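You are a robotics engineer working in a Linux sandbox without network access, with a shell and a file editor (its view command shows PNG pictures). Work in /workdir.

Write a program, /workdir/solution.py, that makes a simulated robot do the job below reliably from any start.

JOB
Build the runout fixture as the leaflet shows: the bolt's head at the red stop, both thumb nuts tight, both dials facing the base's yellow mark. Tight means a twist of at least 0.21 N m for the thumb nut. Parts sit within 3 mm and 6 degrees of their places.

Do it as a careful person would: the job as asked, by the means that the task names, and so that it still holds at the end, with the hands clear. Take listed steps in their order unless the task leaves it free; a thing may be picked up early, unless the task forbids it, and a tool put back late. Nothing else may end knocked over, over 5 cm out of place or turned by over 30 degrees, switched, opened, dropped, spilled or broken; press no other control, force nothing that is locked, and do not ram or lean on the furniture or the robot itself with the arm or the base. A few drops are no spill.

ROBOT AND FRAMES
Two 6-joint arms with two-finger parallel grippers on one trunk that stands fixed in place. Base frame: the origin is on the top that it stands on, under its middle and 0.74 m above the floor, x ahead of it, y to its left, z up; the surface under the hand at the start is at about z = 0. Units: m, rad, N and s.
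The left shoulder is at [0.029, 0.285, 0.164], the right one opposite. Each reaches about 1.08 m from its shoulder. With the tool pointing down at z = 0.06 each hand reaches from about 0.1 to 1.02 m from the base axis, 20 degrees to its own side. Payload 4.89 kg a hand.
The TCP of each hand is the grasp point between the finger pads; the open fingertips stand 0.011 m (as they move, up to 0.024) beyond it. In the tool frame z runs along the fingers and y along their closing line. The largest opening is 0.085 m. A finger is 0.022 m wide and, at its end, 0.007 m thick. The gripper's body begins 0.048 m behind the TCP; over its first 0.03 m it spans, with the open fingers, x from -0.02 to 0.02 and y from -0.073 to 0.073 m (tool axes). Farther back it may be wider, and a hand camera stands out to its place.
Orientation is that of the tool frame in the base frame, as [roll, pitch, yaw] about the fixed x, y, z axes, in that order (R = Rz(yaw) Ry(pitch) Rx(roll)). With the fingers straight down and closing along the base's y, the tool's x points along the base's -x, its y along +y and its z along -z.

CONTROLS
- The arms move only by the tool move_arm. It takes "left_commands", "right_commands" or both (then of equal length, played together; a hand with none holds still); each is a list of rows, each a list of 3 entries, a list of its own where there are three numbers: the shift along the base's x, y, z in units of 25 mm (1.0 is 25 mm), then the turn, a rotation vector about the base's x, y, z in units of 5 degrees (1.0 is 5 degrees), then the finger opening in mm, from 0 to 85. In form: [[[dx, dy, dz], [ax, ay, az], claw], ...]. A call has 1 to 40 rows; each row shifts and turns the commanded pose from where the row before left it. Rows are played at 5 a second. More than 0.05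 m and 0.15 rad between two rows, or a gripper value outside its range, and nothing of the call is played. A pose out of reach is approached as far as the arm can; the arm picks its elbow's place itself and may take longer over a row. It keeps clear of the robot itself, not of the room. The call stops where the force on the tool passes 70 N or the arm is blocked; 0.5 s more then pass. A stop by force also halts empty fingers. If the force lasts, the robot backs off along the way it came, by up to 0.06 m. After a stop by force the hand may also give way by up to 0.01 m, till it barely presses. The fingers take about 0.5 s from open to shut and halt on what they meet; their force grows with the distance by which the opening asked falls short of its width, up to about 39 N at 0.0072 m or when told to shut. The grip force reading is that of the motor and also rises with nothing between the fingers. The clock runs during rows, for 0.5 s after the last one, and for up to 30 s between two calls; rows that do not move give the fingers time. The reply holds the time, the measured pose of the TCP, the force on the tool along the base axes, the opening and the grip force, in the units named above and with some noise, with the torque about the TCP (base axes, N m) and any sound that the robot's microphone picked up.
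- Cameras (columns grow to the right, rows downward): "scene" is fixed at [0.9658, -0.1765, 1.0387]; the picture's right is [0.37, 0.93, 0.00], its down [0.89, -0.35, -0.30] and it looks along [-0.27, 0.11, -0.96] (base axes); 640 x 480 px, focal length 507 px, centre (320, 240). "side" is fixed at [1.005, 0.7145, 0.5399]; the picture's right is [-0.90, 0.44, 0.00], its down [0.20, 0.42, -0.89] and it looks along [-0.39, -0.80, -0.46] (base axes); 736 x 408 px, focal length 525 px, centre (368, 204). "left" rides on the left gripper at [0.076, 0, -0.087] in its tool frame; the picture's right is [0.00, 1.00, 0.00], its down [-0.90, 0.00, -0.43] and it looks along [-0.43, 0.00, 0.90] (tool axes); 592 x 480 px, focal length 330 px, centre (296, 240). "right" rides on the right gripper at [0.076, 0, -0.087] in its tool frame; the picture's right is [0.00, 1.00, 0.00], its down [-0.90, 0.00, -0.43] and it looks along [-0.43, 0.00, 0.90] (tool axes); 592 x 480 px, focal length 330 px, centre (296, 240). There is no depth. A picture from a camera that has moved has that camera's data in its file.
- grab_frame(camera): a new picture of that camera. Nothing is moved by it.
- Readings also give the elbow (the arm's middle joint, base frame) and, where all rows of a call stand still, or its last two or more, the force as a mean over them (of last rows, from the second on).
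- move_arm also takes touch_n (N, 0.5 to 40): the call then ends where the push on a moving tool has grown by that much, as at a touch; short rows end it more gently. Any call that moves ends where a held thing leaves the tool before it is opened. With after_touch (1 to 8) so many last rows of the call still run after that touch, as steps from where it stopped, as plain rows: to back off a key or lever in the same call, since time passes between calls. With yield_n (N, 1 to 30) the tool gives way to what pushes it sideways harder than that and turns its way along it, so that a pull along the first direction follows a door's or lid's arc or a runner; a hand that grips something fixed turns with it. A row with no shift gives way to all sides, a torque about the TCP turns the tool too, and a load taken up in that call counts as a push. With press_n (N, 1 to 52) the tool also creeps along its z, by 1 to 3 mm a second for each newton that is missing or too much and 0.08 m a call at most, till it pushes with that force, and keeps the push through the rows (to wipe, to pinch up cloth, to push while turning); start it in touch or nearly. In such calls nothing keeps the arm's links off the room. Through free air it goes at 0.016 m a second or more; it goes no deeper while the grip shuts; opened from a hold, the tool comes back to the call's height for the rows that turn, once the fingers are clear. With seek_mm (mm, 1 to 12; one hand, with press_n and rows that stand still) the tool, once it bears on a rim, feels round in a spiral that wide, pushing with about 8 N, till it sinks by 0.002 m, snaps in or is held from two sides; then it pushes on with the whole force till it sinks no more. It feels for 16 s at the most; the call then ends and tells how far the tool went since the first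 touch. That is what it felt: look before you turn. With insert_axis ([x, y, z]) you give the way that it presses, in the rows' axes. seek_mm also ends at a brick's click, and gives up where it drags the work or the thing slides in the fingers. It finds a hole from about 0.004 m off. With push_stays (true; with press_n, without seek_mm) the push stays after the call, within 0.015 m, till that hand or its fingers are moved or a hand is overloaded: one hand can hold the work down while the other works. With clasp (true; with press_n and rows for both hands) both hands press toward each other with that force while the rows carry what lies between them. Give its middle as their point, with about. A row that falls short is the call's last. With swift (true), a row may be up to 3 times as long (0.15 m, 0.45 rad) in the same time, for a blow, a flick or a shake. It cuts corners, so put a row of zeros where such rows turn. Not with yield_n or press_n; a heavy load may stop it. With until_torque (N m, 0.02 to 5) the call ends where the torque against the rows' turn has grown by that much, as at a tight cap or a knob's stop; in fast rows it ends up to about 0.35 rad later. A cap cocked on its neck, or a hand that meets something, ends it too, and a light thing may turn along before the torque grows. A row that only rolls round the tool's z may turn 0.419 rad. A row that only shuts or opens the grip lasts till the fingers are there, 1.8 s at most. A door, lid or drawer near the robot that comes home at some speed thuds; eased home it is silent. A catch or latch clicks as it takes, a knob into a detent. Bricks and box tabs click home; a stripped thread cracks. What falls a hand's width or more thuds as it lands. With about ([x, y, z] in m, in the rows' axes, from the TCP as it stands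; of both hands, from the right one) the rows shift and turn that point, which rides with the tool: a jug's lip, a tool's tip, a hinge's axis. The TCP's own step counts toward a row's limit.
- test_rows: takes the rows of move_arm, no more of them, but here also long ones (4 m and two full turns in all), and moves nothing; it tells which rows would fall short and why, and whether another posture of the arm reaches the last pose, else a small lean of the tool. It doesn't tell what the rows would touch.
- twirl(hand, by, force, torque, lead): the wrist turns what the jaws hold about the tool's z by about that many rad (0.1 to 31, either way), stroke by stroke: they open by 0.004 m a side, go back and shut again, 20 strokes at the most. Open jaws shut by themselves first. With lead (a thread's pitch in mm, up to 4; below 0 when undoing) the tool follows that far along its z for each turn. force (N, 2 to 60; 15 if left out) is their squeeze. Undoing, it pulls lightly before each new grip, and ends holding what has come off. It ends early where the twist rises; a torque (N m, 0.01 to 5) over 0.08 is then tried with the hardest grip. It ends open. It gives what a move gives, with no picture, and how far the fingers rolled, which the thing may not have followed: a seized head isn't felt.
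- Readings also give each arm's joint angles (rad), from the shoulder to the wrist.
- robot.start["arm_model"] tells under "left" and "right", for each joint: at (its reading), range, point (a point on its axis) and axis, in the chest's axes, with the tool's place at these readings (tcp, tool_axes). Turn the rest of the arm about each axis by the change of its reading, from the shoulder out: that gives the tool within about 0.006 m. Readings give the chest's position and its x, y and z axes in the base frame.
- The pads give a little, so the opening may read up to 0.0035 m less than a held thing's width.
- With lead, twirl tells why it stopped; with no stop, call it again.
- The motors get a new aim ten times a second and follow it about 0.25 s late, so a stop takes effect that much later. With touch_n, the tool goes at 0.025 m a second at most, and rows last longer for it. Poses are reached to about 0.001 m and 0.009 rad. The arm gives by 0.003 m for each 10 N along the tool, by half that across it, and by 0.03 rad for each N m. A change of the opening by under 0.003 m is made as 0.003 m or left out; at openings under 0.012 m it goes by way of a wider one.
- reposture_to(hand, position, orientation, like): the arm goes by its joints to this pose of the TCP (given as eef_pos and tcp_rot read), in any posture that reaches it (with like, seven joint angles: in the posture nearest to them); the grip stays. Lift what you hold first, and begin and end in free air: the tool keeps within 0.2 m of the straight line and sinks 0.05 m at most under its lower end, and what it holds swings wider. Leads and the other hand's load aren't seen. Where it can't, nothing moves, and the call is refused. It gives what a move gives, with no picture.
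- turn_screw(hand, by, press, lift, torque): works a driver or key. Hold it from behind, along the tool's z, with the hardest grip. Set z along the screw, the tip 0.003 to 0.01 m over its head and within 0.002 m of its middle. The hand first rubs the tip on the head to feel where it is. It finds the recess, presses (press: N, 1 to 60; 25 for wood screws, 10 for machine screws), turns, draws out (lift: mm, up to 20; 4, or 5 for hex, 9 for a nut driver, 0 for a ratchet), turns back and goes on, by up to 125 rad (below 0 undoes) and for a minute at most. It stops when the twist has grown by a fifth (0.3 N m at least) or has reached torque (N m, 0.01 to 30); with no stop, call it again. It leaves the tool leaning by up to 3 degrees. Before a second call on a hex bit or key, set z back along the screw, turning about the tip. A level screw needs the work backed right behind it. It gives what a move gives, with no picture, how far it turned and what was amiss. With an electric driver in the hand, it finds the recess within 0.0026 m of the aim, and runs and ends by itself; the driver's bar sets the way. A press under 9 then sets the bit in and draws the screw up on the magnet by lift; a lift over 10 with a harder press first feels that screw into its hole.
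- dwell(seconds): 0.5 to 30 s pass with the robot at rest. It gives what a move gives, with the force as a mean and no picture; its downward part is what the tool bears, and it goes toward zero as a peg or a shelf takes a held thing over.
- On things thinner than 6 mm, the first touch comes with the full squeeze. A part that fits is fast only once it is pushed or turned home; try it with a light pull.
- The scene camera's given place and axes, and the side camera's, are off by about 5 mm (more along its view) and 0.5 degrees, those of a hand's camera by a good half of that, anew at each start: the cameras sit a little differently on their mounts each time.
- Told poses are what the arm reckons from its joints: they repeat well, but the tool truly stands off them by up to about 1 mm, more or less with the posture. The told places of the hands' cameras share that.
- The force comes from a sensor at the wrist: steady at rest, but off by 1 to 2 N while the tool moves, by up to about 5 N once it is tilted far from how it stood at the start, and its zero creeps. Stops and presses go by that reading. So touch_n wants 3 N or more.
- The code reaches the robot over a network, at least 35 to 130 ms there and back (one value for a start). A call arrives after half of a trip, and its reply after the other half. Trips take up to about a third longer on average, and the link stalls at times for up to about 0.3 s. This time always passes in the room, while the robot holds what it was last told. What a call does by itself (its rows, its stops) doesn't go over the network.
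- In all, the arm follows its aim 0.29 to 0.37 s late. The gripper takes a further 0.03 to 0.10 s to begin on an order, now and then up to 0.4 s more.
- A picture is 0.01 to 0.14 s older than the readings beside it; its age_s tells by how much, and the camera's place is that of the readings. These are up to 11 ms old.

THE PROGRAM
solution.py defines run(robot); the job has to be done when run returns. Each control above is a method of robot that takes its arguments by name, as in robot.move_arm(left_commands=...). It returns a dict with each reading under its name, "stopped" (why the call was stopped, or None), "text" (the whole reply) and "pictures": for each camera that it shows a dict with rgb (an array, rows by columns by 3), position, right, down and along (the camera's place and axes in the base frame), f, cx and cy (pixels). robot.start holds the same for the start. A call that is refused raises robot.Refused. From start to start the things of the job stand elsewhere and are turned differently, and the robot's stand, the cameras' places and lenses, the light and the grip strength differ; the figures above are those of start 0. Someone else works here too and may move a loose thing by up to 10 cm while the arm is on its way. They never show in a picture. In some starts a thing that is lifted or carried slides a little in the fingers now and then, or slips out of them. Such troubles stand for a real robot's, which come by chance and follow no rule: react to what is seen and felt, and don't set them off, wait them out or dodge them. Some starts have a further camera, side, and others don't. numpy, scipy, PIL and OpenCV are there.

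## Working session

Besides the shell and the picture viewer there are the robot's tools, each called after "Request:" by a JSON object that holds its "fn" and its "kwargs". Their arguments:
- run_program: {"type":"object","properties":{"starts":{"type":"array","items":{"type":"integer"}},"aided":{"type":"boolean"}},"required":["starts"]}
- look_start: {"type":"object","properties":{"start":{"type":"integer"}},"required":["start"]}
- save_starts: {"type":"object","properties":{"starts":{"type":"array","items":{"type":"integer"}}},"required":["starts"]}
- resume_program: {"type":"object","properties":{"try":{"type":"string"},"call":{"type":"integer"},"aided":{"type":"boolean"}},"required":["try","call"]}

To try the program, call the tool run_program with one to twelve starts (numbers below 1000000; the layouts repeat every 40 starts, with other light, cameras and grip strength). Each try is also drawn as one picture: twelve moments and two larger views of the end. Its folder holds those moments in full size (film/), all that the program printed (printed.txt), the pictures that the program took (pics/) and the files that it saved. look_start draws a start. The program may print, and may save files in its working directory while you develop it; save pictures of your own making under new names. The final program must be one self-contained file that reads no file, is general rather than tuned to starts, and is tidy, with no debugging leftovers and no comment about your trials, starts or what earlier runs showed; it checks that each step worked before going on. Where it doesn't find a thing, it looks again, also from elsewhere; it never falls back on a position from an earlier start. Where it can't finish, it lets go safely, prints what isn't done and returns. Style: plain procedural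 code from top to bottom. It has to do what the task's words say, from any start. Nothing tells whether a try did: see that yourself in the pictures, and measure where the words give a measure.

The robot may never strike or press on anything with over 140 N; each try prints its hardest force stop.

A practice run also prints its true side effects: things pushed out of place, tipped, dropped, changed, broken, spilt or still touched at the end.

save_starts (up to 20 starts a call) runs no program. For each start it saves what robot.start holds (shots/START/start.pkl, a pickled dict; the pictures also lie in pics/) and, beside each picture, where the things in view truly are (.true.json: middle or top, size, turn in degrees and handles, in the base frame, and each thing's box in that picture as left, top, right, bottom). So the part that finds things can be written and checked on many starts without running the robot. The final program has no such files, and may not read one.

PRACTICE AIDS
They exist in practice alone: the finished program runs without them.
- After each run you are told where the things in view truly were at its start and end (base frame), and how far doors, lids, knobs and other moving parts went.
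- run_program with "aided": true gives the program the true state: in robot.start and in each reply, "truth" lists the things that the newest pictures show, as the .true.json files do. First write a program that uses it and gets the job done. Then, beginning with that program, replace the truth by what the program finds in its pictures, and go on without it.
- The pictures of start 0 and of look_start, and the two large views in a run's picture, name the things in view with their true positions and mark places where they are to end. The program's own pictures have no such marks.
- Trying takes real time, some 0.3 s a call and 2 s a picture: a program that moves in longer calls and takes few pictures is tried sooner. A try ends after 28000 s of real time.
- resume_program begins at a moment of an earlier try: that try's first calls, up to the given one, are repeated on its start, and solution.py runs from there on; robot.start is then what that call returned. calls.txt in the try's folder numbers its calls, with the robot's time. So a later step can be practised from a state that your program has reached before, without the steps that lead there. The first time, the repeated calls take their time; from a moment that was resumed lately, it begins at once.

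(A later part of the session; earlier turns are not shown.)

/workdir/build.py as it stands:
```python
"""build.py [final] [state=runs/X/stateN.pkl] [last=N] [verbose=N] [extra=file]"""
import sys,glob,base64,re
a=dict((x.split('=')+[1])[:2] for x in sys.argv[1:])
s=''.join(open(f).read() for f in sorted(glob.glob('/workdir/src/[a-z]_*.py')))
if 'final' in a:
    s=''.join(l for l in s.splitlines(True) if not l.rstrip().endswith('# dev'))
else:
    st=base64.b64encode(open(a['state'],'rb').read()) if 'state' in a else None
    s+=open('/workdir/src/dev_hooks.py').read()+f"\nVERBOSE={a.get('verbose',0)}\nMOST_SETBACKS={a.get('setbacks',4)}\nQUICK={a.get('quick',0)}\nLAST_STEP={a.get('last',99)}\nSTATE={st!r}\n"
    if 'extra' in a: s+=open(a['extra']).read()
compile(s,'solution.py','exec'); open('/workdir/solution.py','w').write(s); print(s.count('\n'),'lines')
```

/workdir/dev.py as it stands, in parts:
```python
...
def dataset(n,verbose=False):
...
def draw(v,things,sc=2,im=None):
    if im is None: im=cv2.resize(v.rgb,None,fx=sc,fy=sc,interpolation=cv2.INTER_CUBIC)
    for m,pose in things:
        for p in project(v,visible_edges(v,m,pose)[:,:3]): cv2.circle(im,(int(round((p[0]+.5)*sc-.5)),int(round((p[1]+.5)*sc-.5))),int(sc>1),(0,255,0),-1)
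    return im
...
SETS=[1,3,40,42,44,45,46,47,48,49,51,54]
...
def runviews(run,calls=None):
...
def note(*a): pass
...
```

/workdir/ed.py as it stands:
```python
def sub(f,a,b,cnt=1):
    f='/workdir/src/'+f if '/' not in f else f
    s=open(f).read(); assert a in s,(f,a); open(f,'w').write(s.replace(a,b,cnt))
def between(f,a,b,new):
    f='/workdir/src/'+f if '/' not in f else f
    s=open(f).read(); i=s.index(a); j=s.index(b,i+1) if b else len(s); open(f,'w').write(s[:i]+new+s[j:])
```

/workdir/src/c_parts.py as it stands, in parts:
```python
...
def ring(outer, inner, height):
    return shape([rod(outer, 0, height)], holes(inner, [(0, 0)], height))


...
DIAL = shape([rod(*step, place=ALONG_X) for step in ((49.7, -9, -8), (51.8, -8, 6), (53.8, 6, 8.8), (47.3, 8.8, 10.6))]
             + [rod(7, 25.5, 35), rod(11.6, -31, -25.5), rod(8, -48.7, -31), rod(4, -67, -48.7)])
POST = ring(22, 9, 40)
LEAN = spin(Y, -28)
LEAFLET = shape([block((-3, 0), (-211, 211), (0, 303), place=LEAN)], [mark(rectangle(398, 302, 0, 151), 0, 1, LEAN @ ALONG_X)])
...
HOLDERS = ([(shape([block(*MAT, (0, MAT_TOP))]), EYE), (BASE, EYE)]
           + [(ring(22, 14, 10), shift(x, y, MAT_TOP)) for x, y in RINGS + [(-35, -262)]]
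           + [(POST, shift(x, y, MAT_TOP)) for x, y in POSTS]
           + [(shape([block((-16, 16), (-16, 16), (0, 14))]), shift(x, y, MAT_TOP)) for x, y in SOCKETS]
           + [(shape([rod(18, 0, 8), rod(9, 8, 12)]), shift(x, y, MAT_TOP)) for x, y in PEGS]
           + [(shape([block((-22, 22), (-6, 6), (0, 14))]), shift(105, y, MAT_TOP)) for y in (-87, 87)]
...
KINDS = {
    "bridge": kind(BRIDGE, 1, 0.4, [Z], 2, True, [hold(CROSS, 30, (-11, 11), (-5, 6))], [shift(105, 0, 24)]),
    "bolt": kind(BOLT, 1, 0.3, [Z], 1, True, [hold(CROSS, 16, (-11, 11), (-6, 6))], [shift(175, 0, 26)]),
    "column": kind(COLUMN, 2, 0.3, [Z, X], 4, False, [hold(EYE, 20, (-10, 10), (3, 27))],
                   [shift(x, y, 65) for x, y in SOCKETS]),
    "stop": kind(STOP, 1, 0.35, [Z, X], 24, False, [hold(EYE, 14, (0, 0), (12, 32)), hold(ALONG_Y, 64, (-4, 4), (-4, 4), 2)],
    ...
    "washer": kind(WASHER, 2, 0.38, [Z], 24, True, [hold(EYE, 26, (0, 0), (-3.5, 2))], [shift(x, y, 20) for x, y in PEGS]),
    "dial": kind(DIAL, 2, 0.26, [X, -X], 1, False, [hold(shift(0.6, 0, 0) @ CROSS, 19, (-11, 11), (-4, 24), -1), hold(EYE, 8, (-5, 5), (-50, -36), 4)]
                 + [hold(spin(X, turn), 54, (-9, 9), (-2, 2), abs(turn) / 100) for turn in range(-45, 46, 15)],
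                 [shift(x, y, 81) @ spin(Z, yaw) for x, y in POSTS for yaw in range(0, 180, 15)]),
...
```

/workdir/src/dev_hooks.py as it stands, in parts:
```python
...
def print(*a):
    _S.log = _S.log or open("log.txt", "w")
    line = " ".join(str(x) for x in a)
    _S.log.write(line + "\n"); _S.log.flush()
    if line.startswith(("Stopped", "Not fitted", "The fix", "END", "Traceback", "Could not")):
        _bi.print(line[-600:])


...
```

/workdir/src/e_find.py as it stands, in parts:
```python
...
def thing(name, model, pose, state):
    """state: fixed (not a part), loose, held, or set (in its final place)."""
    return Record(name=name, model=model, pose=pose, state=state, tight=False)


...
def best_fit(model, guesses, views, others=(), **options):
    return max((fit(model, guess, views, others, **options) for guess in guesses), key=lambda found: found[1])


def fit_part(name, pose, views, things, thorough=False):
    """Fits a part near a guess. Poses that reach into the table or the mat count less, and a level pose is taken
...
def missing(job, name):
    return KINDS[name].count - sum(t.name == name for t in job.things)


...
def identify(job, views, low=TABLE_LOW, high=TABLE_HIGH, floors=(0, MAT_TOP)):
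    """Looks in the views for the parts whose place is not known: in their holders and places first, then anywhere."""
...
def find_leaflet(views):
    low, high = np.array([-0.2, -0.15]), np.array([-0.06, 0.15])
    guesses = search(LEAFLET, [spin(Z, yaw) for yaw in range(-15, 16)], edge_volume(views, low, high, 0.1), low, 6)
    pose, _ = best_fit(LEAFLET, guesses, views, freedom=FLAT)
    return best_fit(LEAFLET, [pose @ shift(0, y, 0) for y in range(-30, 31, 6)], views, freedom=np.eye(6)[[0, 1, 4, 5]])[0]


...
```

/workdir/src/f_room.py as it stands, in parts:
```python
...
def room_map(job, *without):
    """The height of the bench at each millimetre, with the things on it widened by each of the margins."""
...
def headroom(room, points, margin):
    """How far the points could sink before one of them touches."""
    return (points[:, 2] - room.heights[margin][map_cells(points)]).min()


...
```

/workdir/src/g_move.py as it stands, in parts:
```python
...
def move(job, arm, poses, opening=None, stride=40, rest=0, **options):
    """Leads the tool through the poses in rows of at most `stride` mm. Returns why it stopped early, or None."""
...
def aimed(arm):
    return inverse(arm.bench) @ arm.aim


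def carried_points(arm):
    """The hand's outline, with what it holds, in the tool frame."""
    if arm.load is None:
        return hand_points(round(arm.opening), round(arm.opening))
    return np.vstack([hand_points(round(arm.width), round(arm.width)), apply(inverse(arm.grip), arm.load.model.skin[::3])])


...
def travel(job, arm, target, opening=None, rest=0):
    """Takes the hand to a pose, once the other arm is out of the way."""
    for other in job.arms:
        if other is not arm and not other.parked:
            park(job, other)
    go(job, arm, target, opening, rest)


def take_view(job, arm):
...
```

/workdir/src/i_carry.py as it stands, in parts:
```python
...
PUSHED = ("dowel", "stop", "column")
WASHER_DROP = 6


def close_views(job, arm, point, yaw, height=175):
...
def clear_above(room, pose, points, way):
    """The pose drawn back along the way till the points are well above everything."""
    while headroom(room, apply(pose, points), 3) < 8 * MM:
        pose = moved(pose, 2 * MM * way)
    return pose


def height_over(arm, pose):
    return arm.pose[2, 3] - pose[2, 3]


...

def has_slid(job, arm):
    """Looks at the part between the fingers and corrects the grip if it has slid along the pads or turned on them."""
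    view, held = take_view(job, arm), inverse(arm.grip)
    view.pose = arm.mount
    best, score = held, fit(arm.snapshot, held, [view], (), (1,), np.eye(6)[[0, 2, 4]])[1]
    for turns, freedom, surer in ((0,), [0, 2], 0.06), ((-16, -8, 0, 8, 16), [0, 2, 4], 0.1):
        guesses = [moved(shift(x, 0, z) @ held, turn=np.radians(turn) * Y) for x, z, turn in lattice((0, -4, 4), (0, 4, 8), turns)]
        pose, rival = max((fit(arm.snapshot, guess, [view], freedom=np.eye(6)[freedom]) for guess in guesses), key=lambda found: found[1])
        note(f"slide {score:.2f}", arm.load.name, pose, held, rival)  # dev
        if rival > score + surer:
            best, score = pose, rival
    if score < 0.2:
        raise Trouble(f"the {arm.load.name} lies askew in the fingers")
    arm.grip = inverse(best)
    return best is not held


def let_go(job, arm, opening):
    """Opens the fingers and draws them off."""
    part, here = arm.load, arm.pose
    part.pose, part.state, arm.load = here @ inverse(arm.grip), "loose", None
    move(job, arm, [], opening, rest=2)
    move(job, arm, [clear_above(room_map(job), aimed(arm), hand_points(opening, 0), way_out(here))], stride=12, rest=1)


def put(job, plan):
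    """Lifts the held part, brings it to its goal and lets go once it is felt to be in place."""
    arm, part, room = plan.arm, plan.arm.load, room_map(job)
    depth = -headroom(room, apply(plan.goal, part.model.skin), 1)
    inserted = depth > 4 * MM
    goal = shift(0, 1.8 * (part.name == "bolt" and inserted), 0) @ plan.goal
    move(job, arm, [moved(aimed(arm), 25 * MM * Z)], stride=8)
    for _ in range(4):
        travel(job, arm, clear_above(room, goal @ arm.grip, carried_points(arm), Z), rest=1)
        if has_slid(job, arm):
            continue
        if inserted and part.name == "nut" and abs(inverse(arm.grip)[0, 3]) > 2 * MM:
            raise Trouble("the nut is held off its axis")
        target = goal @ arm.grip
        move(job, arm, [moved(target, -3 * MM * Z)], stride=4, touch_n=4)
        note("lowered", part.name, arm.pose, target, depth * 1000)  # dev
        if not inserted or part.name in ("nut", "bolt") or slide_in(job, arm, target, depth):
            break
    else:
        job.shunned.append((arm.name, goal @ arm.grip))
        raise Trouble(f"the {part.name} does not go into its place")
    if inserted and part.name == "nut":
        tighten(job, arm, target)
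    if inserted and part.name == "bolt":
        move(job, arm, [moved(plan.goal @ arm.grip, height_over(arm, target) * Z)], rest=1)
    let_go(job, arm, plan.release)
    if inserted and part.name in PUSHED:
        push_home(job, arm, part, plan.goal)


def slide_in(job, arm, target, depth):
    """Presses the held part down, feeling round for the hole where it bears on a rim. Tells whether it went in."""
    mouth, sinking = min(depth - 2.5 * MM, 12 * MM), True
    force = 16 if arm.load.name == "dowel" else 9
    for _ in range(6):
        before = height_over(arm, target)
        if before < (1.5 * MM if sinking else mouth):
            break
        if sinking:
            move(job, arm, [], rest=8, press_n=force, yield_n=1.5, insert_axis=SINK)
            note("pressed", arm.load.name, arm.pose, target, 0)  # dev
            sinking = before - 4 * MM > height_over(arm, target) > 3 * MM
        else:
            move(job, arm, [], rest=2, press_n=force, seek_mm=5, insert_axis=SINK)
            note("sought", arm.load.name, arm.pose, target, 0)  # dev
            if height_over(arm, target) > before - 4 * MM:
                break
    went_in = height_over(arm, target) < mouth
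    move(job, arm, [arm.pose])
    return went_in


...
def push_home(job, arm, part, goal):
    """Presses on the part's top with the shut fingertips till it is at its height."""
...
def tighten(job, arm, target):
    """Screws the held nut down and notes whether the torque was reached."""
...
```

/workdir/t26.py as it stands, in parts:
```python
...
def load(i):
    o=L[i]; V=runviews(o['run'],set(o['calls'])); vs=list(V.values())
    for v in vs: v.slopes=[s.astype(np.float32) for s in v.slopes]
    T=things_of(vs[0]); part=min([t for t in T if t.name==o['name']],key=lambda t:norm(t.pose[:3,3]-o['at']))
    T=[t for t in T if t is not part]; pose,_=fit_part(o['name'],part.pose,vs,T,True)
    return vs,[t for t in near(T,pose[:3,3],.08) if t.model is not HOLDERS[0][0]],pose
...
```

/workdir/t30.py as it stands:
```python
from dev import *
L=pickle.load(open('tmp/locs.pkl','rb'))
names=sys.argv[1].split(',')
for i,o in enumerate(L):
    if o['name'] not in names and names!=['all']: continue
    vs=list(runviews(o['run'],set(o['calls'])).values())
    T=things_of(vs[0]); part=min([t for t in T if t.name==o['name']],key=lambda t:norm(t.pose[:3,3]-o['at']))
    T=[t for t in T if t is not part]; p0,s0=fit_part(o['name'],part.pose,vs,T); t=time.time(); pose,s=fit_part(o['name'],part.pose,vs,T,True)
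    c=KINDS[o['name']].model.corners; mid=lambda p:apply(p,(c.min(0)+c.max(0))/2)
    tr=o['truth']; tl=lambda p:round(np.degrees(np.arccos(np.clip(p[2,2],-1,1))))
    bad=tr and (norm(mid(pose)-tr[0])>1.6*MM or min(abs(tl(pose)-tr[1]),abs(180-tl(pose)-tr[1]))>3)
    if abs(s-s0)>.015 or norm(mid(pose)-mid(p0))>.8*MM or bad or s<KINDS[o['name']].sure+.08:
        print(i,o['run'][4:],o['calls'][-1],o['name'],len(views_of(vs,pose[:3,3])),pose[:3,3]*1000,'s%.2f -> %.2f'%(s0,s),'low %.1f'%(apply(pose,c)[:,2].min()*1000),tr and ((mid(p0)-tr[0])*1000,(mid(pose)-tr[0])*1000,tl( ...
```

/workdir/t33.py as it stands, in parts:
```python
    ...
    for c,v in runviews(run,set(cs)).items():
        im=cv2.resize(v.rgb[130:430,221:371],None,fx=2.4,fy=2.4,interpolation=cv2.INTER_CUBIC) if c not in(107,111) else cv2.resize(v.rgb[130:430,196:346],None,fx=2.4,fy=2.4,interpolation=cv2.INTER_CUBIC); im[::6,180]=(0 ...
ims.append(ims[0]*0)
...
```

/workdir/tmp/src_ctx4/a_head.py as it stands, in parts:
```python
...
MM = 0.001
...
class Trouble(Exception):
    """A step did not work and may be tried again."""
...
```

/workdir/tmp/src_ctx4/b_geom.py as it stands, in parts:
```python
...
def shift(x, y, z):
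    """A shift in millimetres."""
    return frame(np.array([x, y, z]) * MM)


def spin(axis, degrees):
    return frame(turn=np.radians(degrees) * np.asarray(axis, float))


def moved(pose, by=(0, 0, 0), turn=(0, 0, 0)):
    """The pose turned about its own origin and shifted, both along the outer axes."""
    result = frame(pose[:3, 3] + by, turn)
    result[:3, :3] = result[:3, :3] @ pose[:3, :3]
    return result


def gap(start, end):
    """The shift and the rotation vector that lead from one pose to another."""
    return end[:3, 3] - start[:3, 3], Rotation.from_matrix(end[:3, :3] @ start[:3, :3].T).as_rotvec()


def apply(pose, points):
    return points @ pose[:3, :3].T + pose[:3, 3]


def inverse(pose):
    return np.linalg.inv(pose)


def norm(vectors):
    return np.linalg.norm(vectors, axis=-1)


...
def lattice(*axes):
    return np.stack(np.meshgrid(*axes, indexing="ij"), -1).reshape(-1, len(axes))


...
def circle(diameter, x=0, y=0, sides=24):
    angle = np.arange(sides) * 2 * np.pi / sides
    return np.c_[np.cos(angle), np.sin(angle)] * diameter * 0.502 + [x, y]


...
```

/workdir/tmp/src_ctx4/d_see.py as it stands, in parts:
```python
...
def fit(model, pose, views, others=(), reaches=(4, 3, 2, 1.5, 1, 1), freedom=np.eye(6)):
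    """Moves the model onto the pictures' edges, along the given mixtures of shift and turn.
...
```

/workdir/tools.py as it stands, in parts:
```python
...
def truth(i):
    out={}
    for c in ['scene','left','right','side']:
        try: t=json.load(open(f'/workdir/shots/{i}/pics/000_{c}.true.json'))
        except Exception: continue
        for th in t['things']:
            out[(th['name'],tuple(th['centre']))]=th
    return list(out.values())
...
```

View /workdir/tmp/a.png

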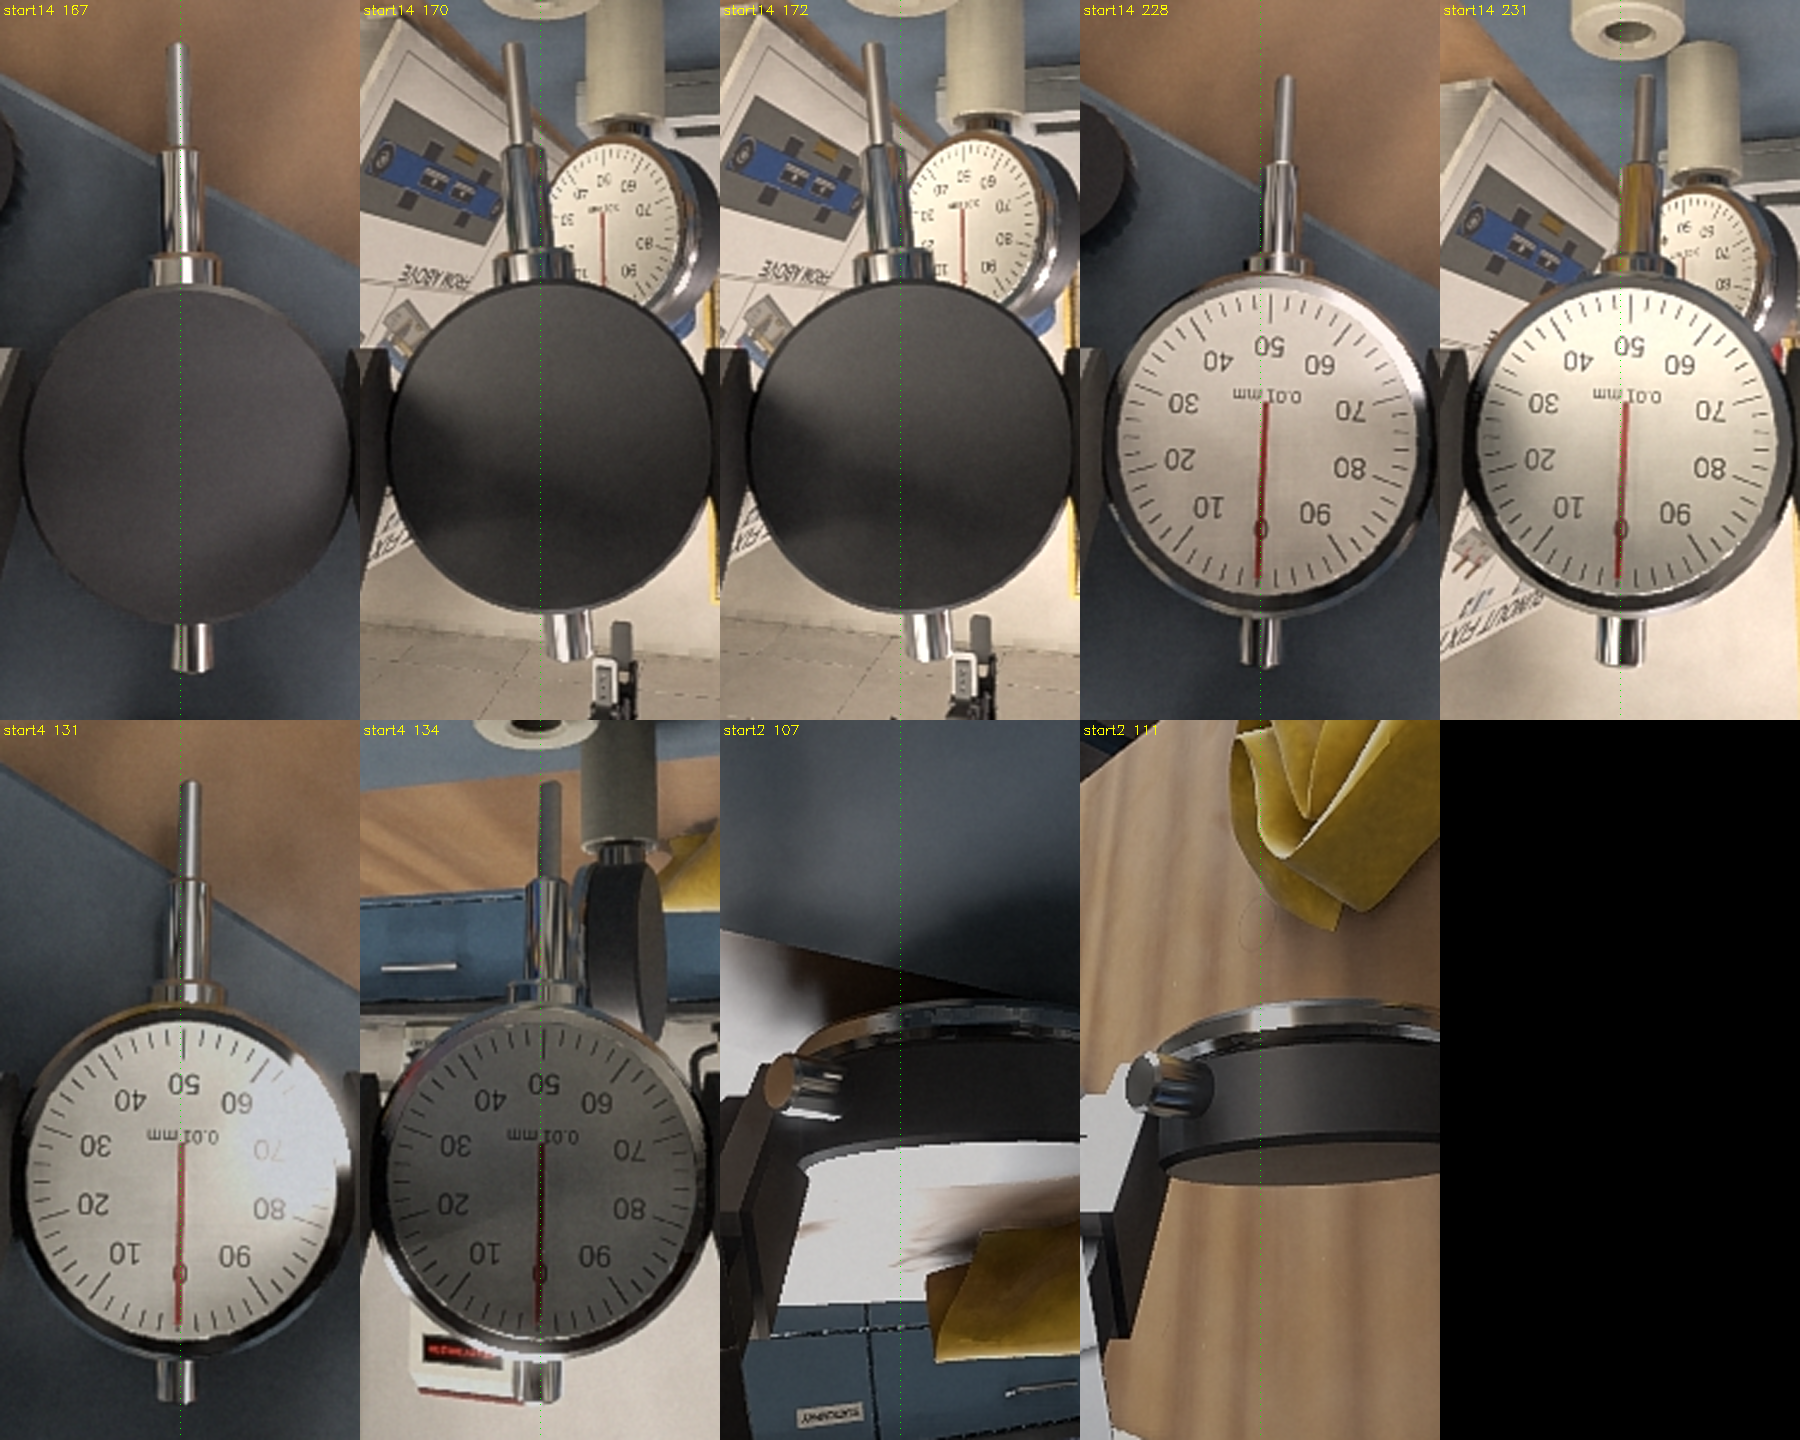

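```bash
cd /workdir && cat > t32.py <<'E'
from dev import *
STEM=Record(solids=DIAL.solids,radius=DIAL.radius,edges=DIAL.edges[norm(DIAL.edges[:,1:3])>27.5*MM])
def inhand(view,held):
    by_rim=abs(held[1,0])<.5
    SL=np.eye(6)[[0,2,4] if by_rim else [0,2]]
    guesses=[moved(shift(x,0,z)@held,turn=np.radians(t)*Y) for x,z,t in lattice((-4,0,4),(0,4,8),(-10,0,10) if by_rim else (0,))]
    pose,s0=best_fit(DIAL,guesses,[view],freedom=SL)
    roll=np.r_[0,0,0,pose[:3,0]][None]
    fits=[(r,*fit(STEM,pose@spin(X,r),[view],(),(1.5,1),roll)) for r in range(-15,16)]
    r,p,s=max(fits,key=lambda f:f[2]-0.004*abs(f[0]))
    if s<.22: p=pose
    p,s2=fit(DIAL,p,[view],(),(1.5,1,1),np.vstack([SL,roll]))
    return p,s0,s,s2,[round(f[2]*100) for f in fits[7:24]]
ims=[]
lo,hi=map(int,sys.argv[1].split(','))
for run in sys.argv[2:]:
    V=runviews(run,lambda d:d['load']=='dial' and lo<d['width']<hi and (d['call']<520 or hi<40)); last=None
    for c,v in V.items():
        if last is None or c-last>6: held=inverse(v.d.grip)
        last=c
        v.pose=v.d.mount; t=time.time(); p,s0,s,s2,sc=inhand(v,held)
        tip=lambda q:apply(q,np.array([0,0,-.067]))
        B=held; R=B[:3,:3]
        print(run[9:],c,'s %.2f %.2f %.2f'%(s0,s,s2),R.T@(p[:3,3]-B[:3,3])*1000,'tip',R.T@(tip(p)-tip(B))*1000,'rot',np.degrees(R.T@gap(B,p)[1]),' '.join(map(str,sc)))
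        im=draw(v,[(DIAL,p)],1,v.rgb.copy()); im=cv2.resize(im[60:440,106:486],(300,300)); cv2.putText(im,f'{run[4:]} {c}',(3,14),0,.45,(255,255,0),1); ims.append(im)
ims=ims[:12]
ims+=[ims[0]*0]*(-len(ims)%6)
Image.fromarray(np.vstack([np.hstack(ims[i:i+6]) for i in range(0,len(ims),6)])).save('tmp/a.png')
E
python t32.py 40,60 019_start14 019_start0 019_start4 019_start2 019_start19 019_start8; echo; python t32.py 10,30 019_start0 019_start4 019_start19
```

```text
14 88 s 0.44 0.35 0.44 [ 1.  -0.5 -0.8] tip [ 3.1  0.3 -0.8] rot [ 0.7 -1.9  1.1] 14 16 15 17 15 22 24 25 35 33 23 20 16 15 11 12 13
14 91 s 0.44 0.33 0.45 [ 0.8 -0.5 -0.8] tip [ 2.5 -2.2 -0.7] rot [-1.5 -1.4  0.8] 13 14 13 18 16 31 33 32 30 27 26 16 15 15 14 15 18
14 106 s 0.39 0.37 0.40 [-0.9 -0.  -0.1] tip [-1.   1.7 -0. ] rot [ 1.5  0.1 -0. ] 10 12 11 8 9 11 14 26 27 37 38 10 9 11 12 13 13
14 109 s 0.38 0.25 0.41 [ 2.5 -0.  -5.5] tip [ 1.5  8.4 -4.9] rot [ 7.2  0.9 -0.1] 10 11 9 16 17 16 9 10 10 8 12 10 12 13 14 25 21
14 111 s 0.38 0.24 0.41 [ 2.5 -0.  -5.5] tip [ 1.5  8.3 -5. ] rot [ 7.1  0.9 -0.1] 11 10 8 16 19 18 13 8 10 9 12 10 11 12 14 24 22
14 147 s 0.45 0.26 0.44 [-0.4 -0.2 -0.8] tip [ 0.6 -0.4 -0.8] rot [-0.1 -0.9  0.2] 17 15 13 15 15 21 19 20 26 26 19 19 18 18 13 16 16
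14 150 s 0.43 0.26 0.42 [ 5.7 -0.1 -0.5] tip [ 9.2 -0.  -0.4] rot [ 0.1 -2.9  0.8] 15 12 15 15 20 22 17 25 26 21 19 19 17 11 15 14 12
14 152 s 0.43 0.25 0.43 [ 5.9 -0.1 -0.3] tip [ 9.3 -0.1 -0.2] rot [-0.  -2.9  0.8] 16 14 16 14 21 21 15 23 25 19 19 21 20 14 15 13 12
14 167 s 0.39 0.34 0.42 [-0.6  0.  -0.6] tip [-1.1 -2.8 -0.6] rot [-2.4  0.4  0. ] 15 17 21 23 25 25 34 32 32 29 24 19 18 18 18 16 15
14 170 s 0.42 0.37 0.47 [-0.   0.  -1.5] tip [ 1.8 -5.7 -1.2] rot [-4.8 -1.6 -0.1] 24 29 29 37 32 30 24 24 21 18 14 15 16 15 15 15 21
14 172 s 0.42 0.40 0.47 [ 0.1  0.  -1.4] tip [ 2.1 -5.7 -1.2] rot [-4.9 -1.8 -0.1] 25 29 30 40 33 28 21 23 23 17 15 13 16 17 16 18 20
14 208 s 0.51 0.35 0.51 [-0.8 -0.   0.1] tip [-1.7 -0.3  0.1] rot [-0.2  0.7  0.2] 11 10 14 16 19 22 20 31 35 27 23 19 14 14 12 12 10
14 211 s 0.47 0.34 0.47 [-8.2 -0.   0.1] tip [-7.3  0.1  0.1] rot [ 0.1 -0.7 -0.2] 13 12 13 17 19 20 26 28 34 25 27 25 19 16 16 12 11
14 213 s 0.47 0.33 0.47 [-8.2 -0.   0.1] tip [-7.5  0.1  0.1] rot [ 0.1 -0.7 -0.2] 14 13 13 17 19 21 26 30 33 25 26 24 18 14 15 14 11
14 228 s 0.46 0.30 0.51 [ 1.5  0.  -0.7] tip [-2.9 -2.8 -0.5] rot [-2.4  3.7  0.1] 15 19 26 26 22 28 30 26 21 21 18 16 17 17 13 15 14
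14 231 s 0.48 0.40 0.56 [ 2.   0.  -0.9] tip [-0.4 -4.1 -0.7] rot [-3.5  2.   0.1] 23 20 28 32 40 39 29 27 24 20 13 15 14 11 11 11 10
0 95 s 0.50 0.38 0.50 [ 0.5  0.  -1.9] tip [ 0.8  0.2 -1.9] rot [ 0.2 -0.2 -0. ] 17 16 22 21 18 28 28 32 38 36 26 25 24 23 20 15 16
0 98 s 0.53 0.49 0.53 [-0.2  0.  -2.9] tip [-0.3  0.2 -2.9] rot [ 0.1  0.  -0. ] 19 19 20 18 23 24 27 29 49 45 27 25 23 20 20 16 14
0 119 s 0.60 0.42 0.62 [ 0.8 -0.  -0.1] tip [ 1.2 -1.1 -0.1] rot [-0.9 -0.4  0.1] 17 18 17 18 19 28 34 42 39 32 19 15 10 7 11 9 8
0 122 s 0.61 0.37 0.61 [ 0.6 -0.2 -0.6] tip [ 0.9 -0.2 -0.6] rot [-0.1 -0.3  0.1] 14 10 12 15 13 27 36 32 37 33 17 15 12 8 9 11 13
4 88 s 0.41 0.35 0.45 [-1.8  0.1  0.1] tip [-0.5 -4.4  0.3] rot [-3.9 -1.1  1.1] 22 27 27 20 35 28 29 27 25 20 19 19 18 17 15 13 10
4 91 s 0.49 0.45 0.54 [-1.8  0.2  0.2] tip [ 0.1 -4.6  0.4] rot [-4.2 -1.6  1.5] 24 23 22 45 45 29 30 23 24 22 19 17 18 16 18 12 10
4 108 s 0.25 0.30 0.25 [-8.4 -3.2  5.6] tip [-19.6  -4.    6.5] rot [-0.2  9.6  5.6] 17 19 19 18 21 23 27 29 30 22 20 20 19 19 18 14 15
4 111 s 0.26 0.33 0.26 [-7.5 -2.9  5. ] tip [-16.8  -3.5   5.7] rot [-0.2  7.9  4.6] 16 15 19 20 15 21 21 19 33 19 23 17 22 17 16 14 14
4 131 s 0.46 0.28 0.51 [ 3.7  0.  -1.3] tip [-1.6 -0.5 -1.1] rot [-0.4  4.5  0. ] 16 16 17 19 26 26 25 28 27 28 22 20 18 16 17 16 13
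4 134 s 0.47 0.46 0.56 [ 3.5  0.  -1.2] tip [-1.9 -1.9 -0.9] rot [-1.6  4.6  0.1] 24 21 27 32 27 27 46 44 25 21 20 18 13 15 13 13 12
2 88 s 0.53 0.46 0.56 [-0.4  0.2 -0.8] tip [-1.   0.9 -0.8] rot [0.6 0.6 0.1] 17 17 17 19 24 26 28 35 43 46 37 32 27 25 17 18 15
2 91 s 0.53 0.48 0.55 [-2.1  0.3 -1.2] tip [-2.1  0.7 -1.2] rot [0.3 0.  0. ] 14 15 15 18 24 26 23 32 48 47 32 32 29 25 17 13 20
2 107 s 0.42 0.23 0.40 [-1.3  1.1 -1.1] tip [-1.8 17.7  1. ] rot [14.3  0.4  0.3] 4 3 4 3 3 5 8 9 8 8 11 7 6 7 5 8 11
2 111 s 0.39 0.21 0.41 [-0.   4.3 -4.3] tip [-1.5  3.7 -4.3] rot [-0.5  1.3  1.3] 3 2 2 11 13 14 15 21 15 12 12 19 20 18 22 19 18
19 89 s 0.44 0.31 0.44 [-1.9 -0.  -0.1] tip [-1.7 -0.1 -0.1] rot [-0.1 -0.2  0.1] 16 16 16 16 26 24 29 31 31 29 24 23 21 16 16 14 12
19 92 s 0.45 0.42 0.51 [-0.8 -0.1 -0.3] tip [-1.4 -1.  -0.3] rot [-0.7  0.5 -0.3] 14 11 11 22 20 13 27 42 42 23 22 21 20 13 16 17 16
19 133 s 0.40 0.41 0.40 [ 0.7  1.6 -5.9] tip [-0.6  1.4 -5.8] rot [-0.1  1.1  0.3] 6 7 7 13 15 24 23 33 41 28 23 12 14 18 14 10 12
19 136 s 0.34 0.38 0.34 [ 0.7  1.5 -5.8] tip [-0.4  1.4 -5.8] rot [-0.1  1.   0.3] 12 11 10 18 20 22 23 37 38 35 16 12 17 12 11 12 13
8 88 s 0.49 0.31 0.50 [1.6 0.  0.1] tip [2.1 0.4 0.1] rot [ 0.4 -0.4  0. ] 11 12 12 12 18 18 23 25 31 31 18 14 19 13 11 11 12
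8 91 s 0.48 0.29 0.49 [1.6 0.  0.1] tip [1.9 1.1 0.2] rot [ 1.  -0.3  0. ] 13 14 13 13 17 20 27 29 29 29 20 23 21 15 14 13 14
8 106 s 0.47 0.32 0.46 [3.4 0.  0. ] tip [ 5.5 -0.4  0.1] rot [-0.3 -1.7 -0. ] 12 9 10 10 9 11 26 29 32 26 15 9 9 7 7 8 9
8 109 s 0.48 0.44 0.49 [ 2.8  0.  -0.5] tip [ 3.7 -0.2 -0.5] rot [-0.2 -0.7 -0. ] 10 8 9 12 14 19 27 41 44 31 19 16 13 11 10 7 10
8 126 s 0.54 0.40 0.55 [-0.4  0.  -1.4] tip [ 0.3 -0.4 -1.4] rot [-0.4 -0.6 -0. ] 15 15 17 16 24 24 25 38 40 28 24 22 19 14 14 15 14
8 129 s 0.52 0.47 0.53 [-1.4  0.  -1.6] tip [ 0.8 -0.4 -1.6] rot [-0.3 -1.9 -0. ] 15 13 14 15 18 20 21 45 47 23 23 21 18 9 12 13 13
8 131 s 0.50 0.44 0.52 [-1.4  0.  -1.6] tip [ 0.8 -0.4 -1.6] rot [-0.3 -1.8 -0. ] 14 13 13 14 17 18 19 43 44 22 21 19 17 10 13 14 13
8 484 s 0.53 0.47 0.55 [-1.6  0.   1. ] tip [-3.4 -0.5  1. ] rot [-0.4  1.5  0. ] 2 2 3 5 9 14 21 47 47 39 11 7 2 2 1 4 2
8 487 s 0.53 0.34 0.52 [-1.6  0.   0.9] tip [-3.   0.   0.9] rot [ 0.   1.2 -0. ] 4 5 4 6 8 20 28 30 34 31 13 10 5 4 4 6 5
8 502 s 0.55 0.37 0.56 [2.2 0.  0.1] tip [ 3.2 -1.1  0.2] rot [-0.9 -0.8 -0. ] 10 12 12 15 18 15 30 37 35 35 30 18 17 17 14 12 10

0 573 s 0.37 0.27 0.37 [ 0.   0.2 -0.8] tip [ 0.   0.1 -0.8] rot [-0.1 -0.   0. ] 9 11 13 14 12 13 18 24 27 22 22 22 22 19 16 14 14
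0 576 s 0.41 0.37 0.41 [ 0.   0.4 -1. ] tip [ 0.   0.5 -1. ] rot [ 0.2  0.  -0. ] 10 15 14 14 16 17 21 28 37 34 25 19 17 15 12 14 14
0 591 s 0.42 0.29 0.42 [ 0.   0.7 -0.6] tip [ 0.   0.5 -0.6] rot [-0.1 -0.  -0. ] 8 9 9 10 11 15 16 29 29 26 19 14 20 15 15 16 18
0 594 s 0.45 0.38 0.45 [ 0.   0.5 -0.3] tip [ 0.   0.7 -0.3] rot [ 0.2  0.  -0. ] 16 12 18 17 15 23 26 33 38 38 25 19 16 13 17 18 14
4 507 s 0.35 0.22 0.36 [-0.  -0.4  0.5] tip [-0.   0.8  0.5] rot [ 1.  0. -0.] 15 13 16 14 13 12 15 20 21 22 21 23 17 12 11 11 12
4 510 s 0.38 0.35 0.40 [ 0.   0.1 -5.4] tip [ 0.  -0.4 -5.4] rot [-0.5 -0.   0. ] 15 15 13 20 22 20 27 34 35 29 18 15 14 14 14 17 17
4 512 s 0.39 0.33 0.42 [ 0.   0.8 -7. ] tip [ 0.  -1.3 -6.9] rot [-1.8 -0.  -0. ] 11 19 22 21 19 29 33 32 23 15 16 14 15 14 15 17 17
4 527 s 0.44 0.36 0.44 [-0.  -0.5  0.8] tip [-0.  -0.2  0.8] rot [ 0.3 -0.  -0. ] 11 10 11 10 14 15 15 36 35 35 20 21 21 13 18 21 26
4 530 s 0.43 0.39 0.43 [-0.  -0.  -0.1] tip [-0.  -0.3 -0.1] rot [-0.2  0.  -0. ] 16 21 19 16 21 24 23 38 39 38 19 19 21 17 17 19 20
19 555 s 0.44 0.34 0.44 [-0.  -0.3  0.7] tip [-0.  -0.6  0.7] rot [-0.2 -0.  -0. ] 22 13 15 15 21 22 21 32 34 31 21 20 22 15 17 17 20
19 558 s 0.47 0.43 0.47 [-0.  -0.2  0.7] tip [-0.  -0.1  0.7] rot [ 0.1  0.  -0. ] 13 18 19 20 24 22 21 38 43 40 27 22 18 18 19 17 22
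19 573 s 0.42 0.30 0.44 [-0.  -0.2 -0.5] tip [-0.  -0.6 -0.5] rot [-0.3 -0.  -0. ] 9 9 11 11 16 17 20 30 29 23 18 16 16 12 12 13 15
19 576 s 0.47 0.44 0.47 [-0.  -0.2 -0.3] tip [-0.  -0.2 -0.3] rot [ 0. -0. -0.] 12 11 17 19 26 28 25 42 44 39 25 17 15 14 14 15 18
```

View /workdir/tmp/a.png

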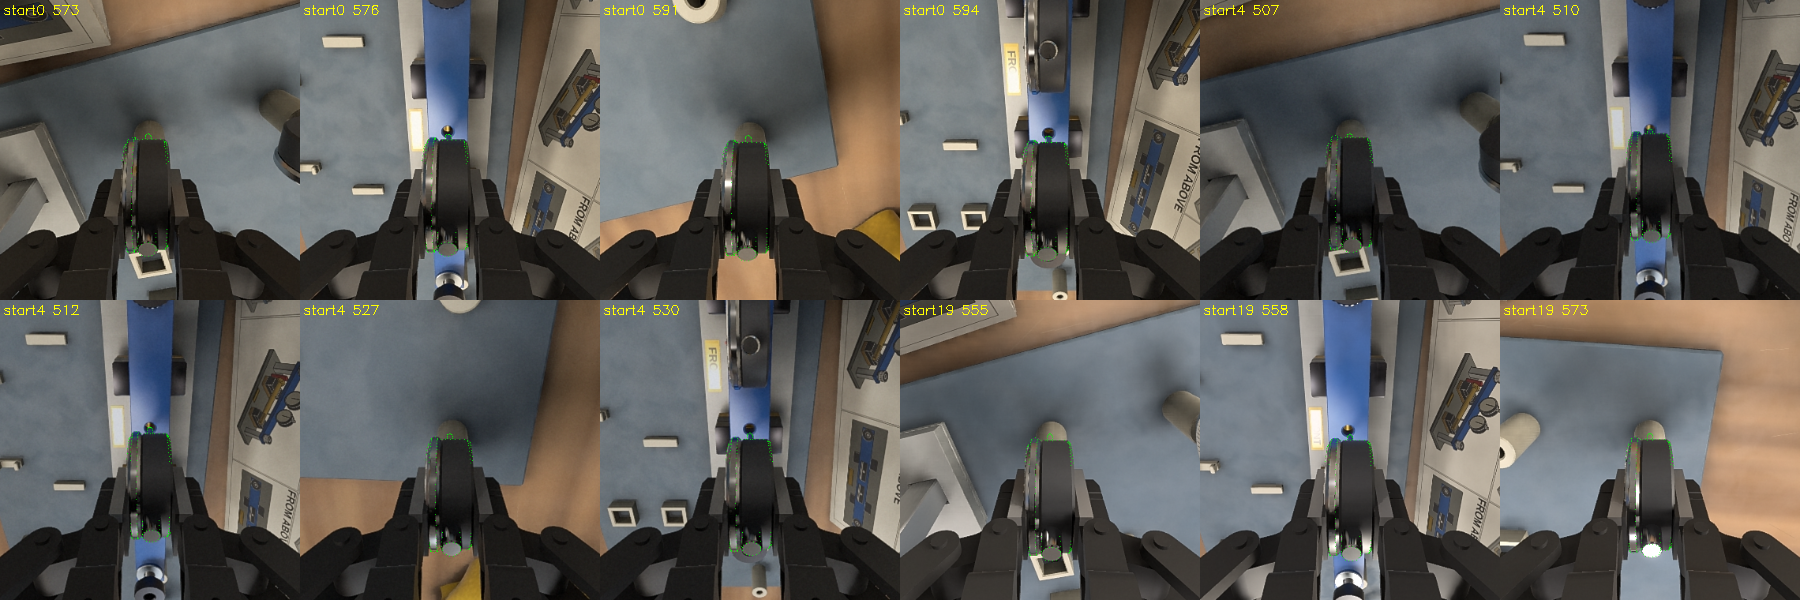

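```bash
cd /workdir && python - <<'E'
from ed import *
between('i_carry.py','def has_slid(','def let_go(','''def slid_poses(held, turns):
    return [moved(shift(x, 0, z) @ held, turn=np.radians(turn) * Y) for x, z, turn in lattice((0, -4, 4), (0, 4, 8), turns)]


def part_in_hand(view, held, look):
    """Where a part is in the tool frame, judging by its look when it was gripped, and how well that fits."""
    best, score = held, fit(look, held, [view], (), (1,), SLIDING)[1]
    for turns, freedom, surer in ((0,), SLIDING[:2], 0.06), ((-16, -8, 0, 8, 16), SLIDING, 0.1):
        pose, rival = best_fit(look, slid_poses(held, turns), [view], freedom=freedom)
        if rival > score + surer:
            best, score = pose, rival
    return best, score


def dial_in_hand(view, held):
    """The same for a dial, which can also roll between the pads: only its stem and its cap show that."""
    by_rim = abs(held[1, 0]) < 0.5
    freedom = SLIDING[:2 + by_rim]
    pose, _ = best_fit(DIAL, slid_poses(held, (0, -10, 10) if by_rim else (0,)), [view], freedom=freedom)
    rolling = np.r_[0, 0, 0, pose[:3, 0]][None]
    rolls = [(*fit(STEM, pose @ spin(X, roll), [view], (), (1.5, 1), rolling), abs(roll)) for roll in range(-15, 16)]
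    rolled, score, _ = max(rolls, key=lambda found: found[1] - 0.004 * found[2])
    pose, score = fit(DIAL, rolled if score > 0.235 else pose, [view], (), (1.5, 1, 1), np.vstack([freedom, rolling]))
    return pose if norm(apply(pose, DIAL.corners) - apply(held, DIAL.corners)).max() > 1.5 * MM else held, score - 0.1


def has_slid(job, arm):
    """Looks at the part between the fingers and corrects the grip if it has slid along the pads or turned on them."""
    view, held = take_view(job, arm), inverse(arm.grip)
    view.pose = arm.mount
    pose, score = dial_in_hand(view, held) if arm.load.name == "dial" else part_in_hand(view, held, arm.snapshot)
    note("slide", arm.load.name, pose, held, score)  # dev
    if score < 0.2:
        raise Trouble(f"the {arm.load.name} lies askew in the fingers")
    arm.grip = inverse(pose)
    return pose is not held


''')
sub('i_carry.py','WASHER_DROP = 6\n','WASHER_DROP = 6\nSLIDING = np.eye(6)[[0, 2, 4]]\n')
sub('c_parts.py','POST = ring(22, 9, 40)\n','STEM = Record(solids=DIAL.solids, radius=DIAL.radius, edges=DIAL.edges[norm(DIAL.edges[:, 1:3]) > 27.5 * MM])\nPOST = ring(22, 9, 40)\n')
sub('c_parts.py','abs(turn) / 100) for','(turn / 50) ** 2) for')
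between('i_carry.py','def put(','def slide_in(','''def lower(job, arm, target):
    """Lowers the held part till it touches."""
    move(job, arm, [moved(target, -3 * MM * Z)], stride=4, touch_n=4)
    note("lowered", arm.load.name, arm.pose, target, 0)  # dev


def tap_in(job, arm, target, depth):
    """Where a dial's plunger has met the rim of its hole, taps round about till it sinks in. Tells whether it did."""
    for x, y in np.vstack([circle(7, sides=6), circle(14, sides=10)]):
        if height_over(arm, target) < depth - 6 * MM:
            return True
        spot = shift(x, y, 0) @ target
        move(job, arm, [moved(arm.pose, 5 * MM * Z), moved(spot, (height_over(arm, target) + 5 * MM) * Z)], rest=1)
        lower(job, arm, spot)
    return False


def put(job, plan):
    """Lifts the held part, brings it to its goal and lets go once it is felt to be in place."""
    arm, part, room = plan.arm, plan.arm.load, room_map(job)
    depth = -headroom(room, apply(plan.goal, part.model.skin), 1)
    inserted = depth > 4 * MM
    goal = shift(0, 1.8 * (part.name == "bolt" and inserted), 0) @ plan.goal
    move(job, arm, [moved(aimed(arm), 25 * MM * Z)], stride=8)
    for _ in range(5):
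        travel(job, arm, clear_above(room, goal @ arm.grip, carried_points(arm), Z), rest=1)
        if has_slid(job, arm):
            continue
        if inserted and part.name == "nut" and abs(inverse(arm.grip)[0, 3]) > 2 * MM:
            raise Trouble("the nut is held off its axis")
        target = goal @ arm.grip
        lower(job, arm, target)
        if not inserted or part.name in ("nut", "bolt"):
            break
        if (part.name != "dial" or tap_in(job, arm, target, depth)) and slide_in(job, arm, target, depth):
            break
    else:
        job.shunned.append((arm.name, goal @ arm.grip))
        raise Trouble(f"the {part.name} does not go into its place")
    if inserted and part.name == "nut":
        tighten(job, arm, target)
    if inserted and part.name == "bolt":
        move(job, arm, [moved(plan.goal @ arm.grip, height_over(arm, target) * Z)], rest=1)
    let_go(job, arm, plan.release)
    if inserted and part.name in PUSHED:
        push_home(job, arm, part, plan.goal)


''')
E
cat t16.py; ls t*.py; sed -n 1,30p t11.py
```

```text
exec(open('dev.py').read())
np.set_printoptions(suppress=True,linewidth=200,precision=0)
def desc(p): return f"{p.arm.name[0]} c{p.cost:.1f} t{tilt(p.start@p.grip):.0f}/{tilt(p.goal@p.grip):.0f} w{p.width}/{p.opening}/{p.release}" if p else 'NONE'
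for n in map(int,sys.argv[1:]):
    job=world(n); out=[]; T=time.time()
    D=sorted([t for t in job.things if t.name=='dial'],key=lambda t:-t.pose[2,3])
    for name,goal in [('post',0),('post',1)]+GOALS:
        parts=[t for t in job.things if t.name==name and t.state=='loose'] if name!='post' else [D[goal]]
        if not parts: continue
        part=parts[0]
        G=[goal@s for s in KINDS[name].turns] if name!='post' else [h@t for h in KINDS['dial'].homes if not overlaps('dial',h,[t for t in job.things if t is not part]) for t in (EYE,spin(Z,180))]
        for k in range(3):
            t=time.time(); p=plan_step(room_map(job,part),job.arms,part,G,60 if name=='post' else 0)
            if not p or not p.final or p.cost>1.5 or time.time()-t>3: out.append(f'{name if p and p.final else name.upper()} {desc(p)} {time.time()-t:.0f}s'+('' if p and p.final else f' {p.goal[:3,3]*1000 if p else part.pose[:3,3]*1000}'))
            if not p: break
            part.pose=p.goal
            if p.final: break
        if name!='post': part.pose=goal; part.state='set'
    print(n,round(time.time()-T),' | '.join(out),flush=True)
t1.py
t10.py
t11.py
t12.py
t13.py
t14.py
t15.py
t16.py
t17.py
t18.py
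t19.py
t2.py
t20.py
t21.py
t22.py
t23.py
t24.py
t25.py
t26.py
t27.py
t28.py
t29.py
t3.py
t30.py
t31.py
t32.py
t33.py
t4.py
t5.py
t6.py
t7.py
t8.py
t9.py
tools.py
tv.py
exec(open('dev.py').read())
np.set_printoptions(suppress=True,linewidth=200)
TN=dict(dowel='dowel',riser='riser',vee='vee',dial='dial',bridge='bridge',bolt='bolt',column='column',stop='stop',washer='washer',nut='nut')
for n in map(int,sys.argv[1:]) if sys.argv[1:] else SETS:
    V,B=dataset(n); t=time.time(); V=[v for v in V if v.tag!='low']
    job=Record(things=[thing('holder',m,p,'fixed') for m,p in HOLDERS])
    lp,ls=find_leaflet(V); job.things.append(thing('leaflet',LEAFLET,lp,'fixed')); t1=time.time()-t
    identify(job,V)
    T=tools.truth(n%40); b=np.array([x['centre'] for x in T if 'bolt' in x['name']][0])-[.175,0,.026]
    print(n,'leaflet',np.round(lp[:2,3]*1000),round(ls,2),round(t1,1),round(time.time()-t,1),'missing',[k for k in KINDS if missing(job,k)])
    ims=[]; out=[]
    for th in sorted([t for t in job.things if t.state=='loose'],key=lambda t:list(KINDS).index(t.name)):
        tr=[(norm(np.array(x['centre'])-b-th.pose[:3,3]),x['tilt']) for x in T if th.name in x['name']]
        d,tilt=min(tr) if tr else (1,0); s=fit_part(th.name,th.pose,V,[t for t in job.things if t is not th],(1,))[1]
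        if th.name in('dial','riser','vee','nut','dowel') or d>.0015 or s<.36: out.append(f"{th.name[:3]} {s:.2f} t{np.degrees(np.arccos(np.clip(th.pose[2,2],-1,1))):.0f}"+(f"/{tilt} {d*1000:.1f}" if d<.02 else ' ?')+(f" side {dial_side(th.pose,views_of(V,th.pose[:3,3])):.1f} up {th.pose[2,0]:.1f}" if th.name=='dial' else ''))
        if th.name in('dial','riser','vee','nut','dowel'):
            vs=sorted(views_of(V,th.pose[:3,3]),key=lambda v:norm(project(v,th.pose[:3,3])-[296,150]))
            ims.append(crop(vs[0],th.model,th.pose,150))
    print('   '+' | '.join(out))
    tools.sheet(ims,12,f'tmp/id{n}.png')
```

```bash
cd /workdir && cat > t34.py <<'E'
from dev import *
for n in map(int,sys.argv[1:]) if sys.argv[1:] else SETS:
    V,B=dataset(n); t=time.time(); V=[v for v in V if v.tag!='low']
    job=Record(things=[thing('holder',m,p,'fixed') for m,p in HOLDERS],doubted=[])
    job.things.append(thing('leaflet',LEAFLET,find_leaflet(V),'fixed'))
    identify(job,V)
    T=tools.truth(n%40); b=np.array([x['centre'] for x in T if 'bolt' in x['name']][0])-[.175,0,.026]
    out=[]
    for th in sorted([t for t in job.things if t.state=='loose'],key=lambda t:list(KINDS).index(t.name)):
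        c=th.model.corners; mid=apply(th.pose,(c.min(0)+c.max(0))/2)
        tr=[(norm(np.array(x['centre'])-b-mid),x['tilt']) for x in T if th.name in x['name']]
        d,tl=min(tr) if tr else (1,0); s=fit_part(th.name,th.pose,V,[t for t in job.things if t is not th])[1]
        if th.name=='dial' or .02>d>.002 or s<KINDS[th.name].sure+.08: out.append(f"{th.name} {s:.2f} t{np.degrees(np.arccos(np.clip(th.pose[2,2],-1,1))):.0f}"+(f"/{tl} {d*1000:.1f}" if d<.02 else ' ?'))
    print(n,round(time.time()-t),'missing',[k for k in KINDS if missing(job,k)],' | '.join(out),flush=True)
E
(python t34.py 1 3 40 42 44 45 > tmp/o1 2>&1 &  python t34.py 46 47 48 49 51 54 > tmp/o2 2>&1; wait); cat tmp/o1 tmp/o2
```

```text
1 56 missing [] dial 0.48 t90/90 0.8 | dial 0.45 t74 ? | dowel 0.35 t90/90 2.6
3 32 missing [] dial 0.54 t90/90 0.3 | dial 0.51 t90 ?
40 58 missing [] dial 0.51 t90 ? | dial 0.44 t103/102 0.2
42 50 missing [] dial 0.41 t90/90 1.0 | dial 0.40 t88 ? | dowel 0.34 t90/90 0.4
44 69 missing [] dial 0.55 t90/90 1.3 | dial 0.50 t70 ?
45 43 missing [] dial 0.53 t90 ? | dial 0.49 t90/90 0.3 | riser 0.53 t0/0 2.2 | vee 0.55 t28/30 2.3 | vee 0.53 t14/13 2.0
46 59 missing [] dial 0.50 t90 ? | dial 0.49 t103/102 0.6
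47 55 missing [] dial 0.53 t90/90 0.7 | dial 0.53 t90 ?
48 50 missing [] dial 0.52 t101/102 1.4 | dial 0.51 t90 ?
49 40 missing [] dial 0.49 t90 ? | dial 0.45 t90/90 0.7
51 43 missing [] dial 0.49 t90 ? | dial 0.45 t103/104 0.8 | vee 0.50 t9/10 2.3
54 39 missing ['washer'] dial 0.47 t75/75 1.5 | dial 0.45 t90/90 0.9
```

```bash
cd /workdir && sed -i 's/kind(DIAL, 2, 0.26/kind(DIAL, 2, 0.3/' src/c_parts.py
python build.py quick=1 setbacks=10 && python -m pyflakes solution.py 2>&1 | head
```

```text
1809 lines
python3.13: No module named pyflakes
```

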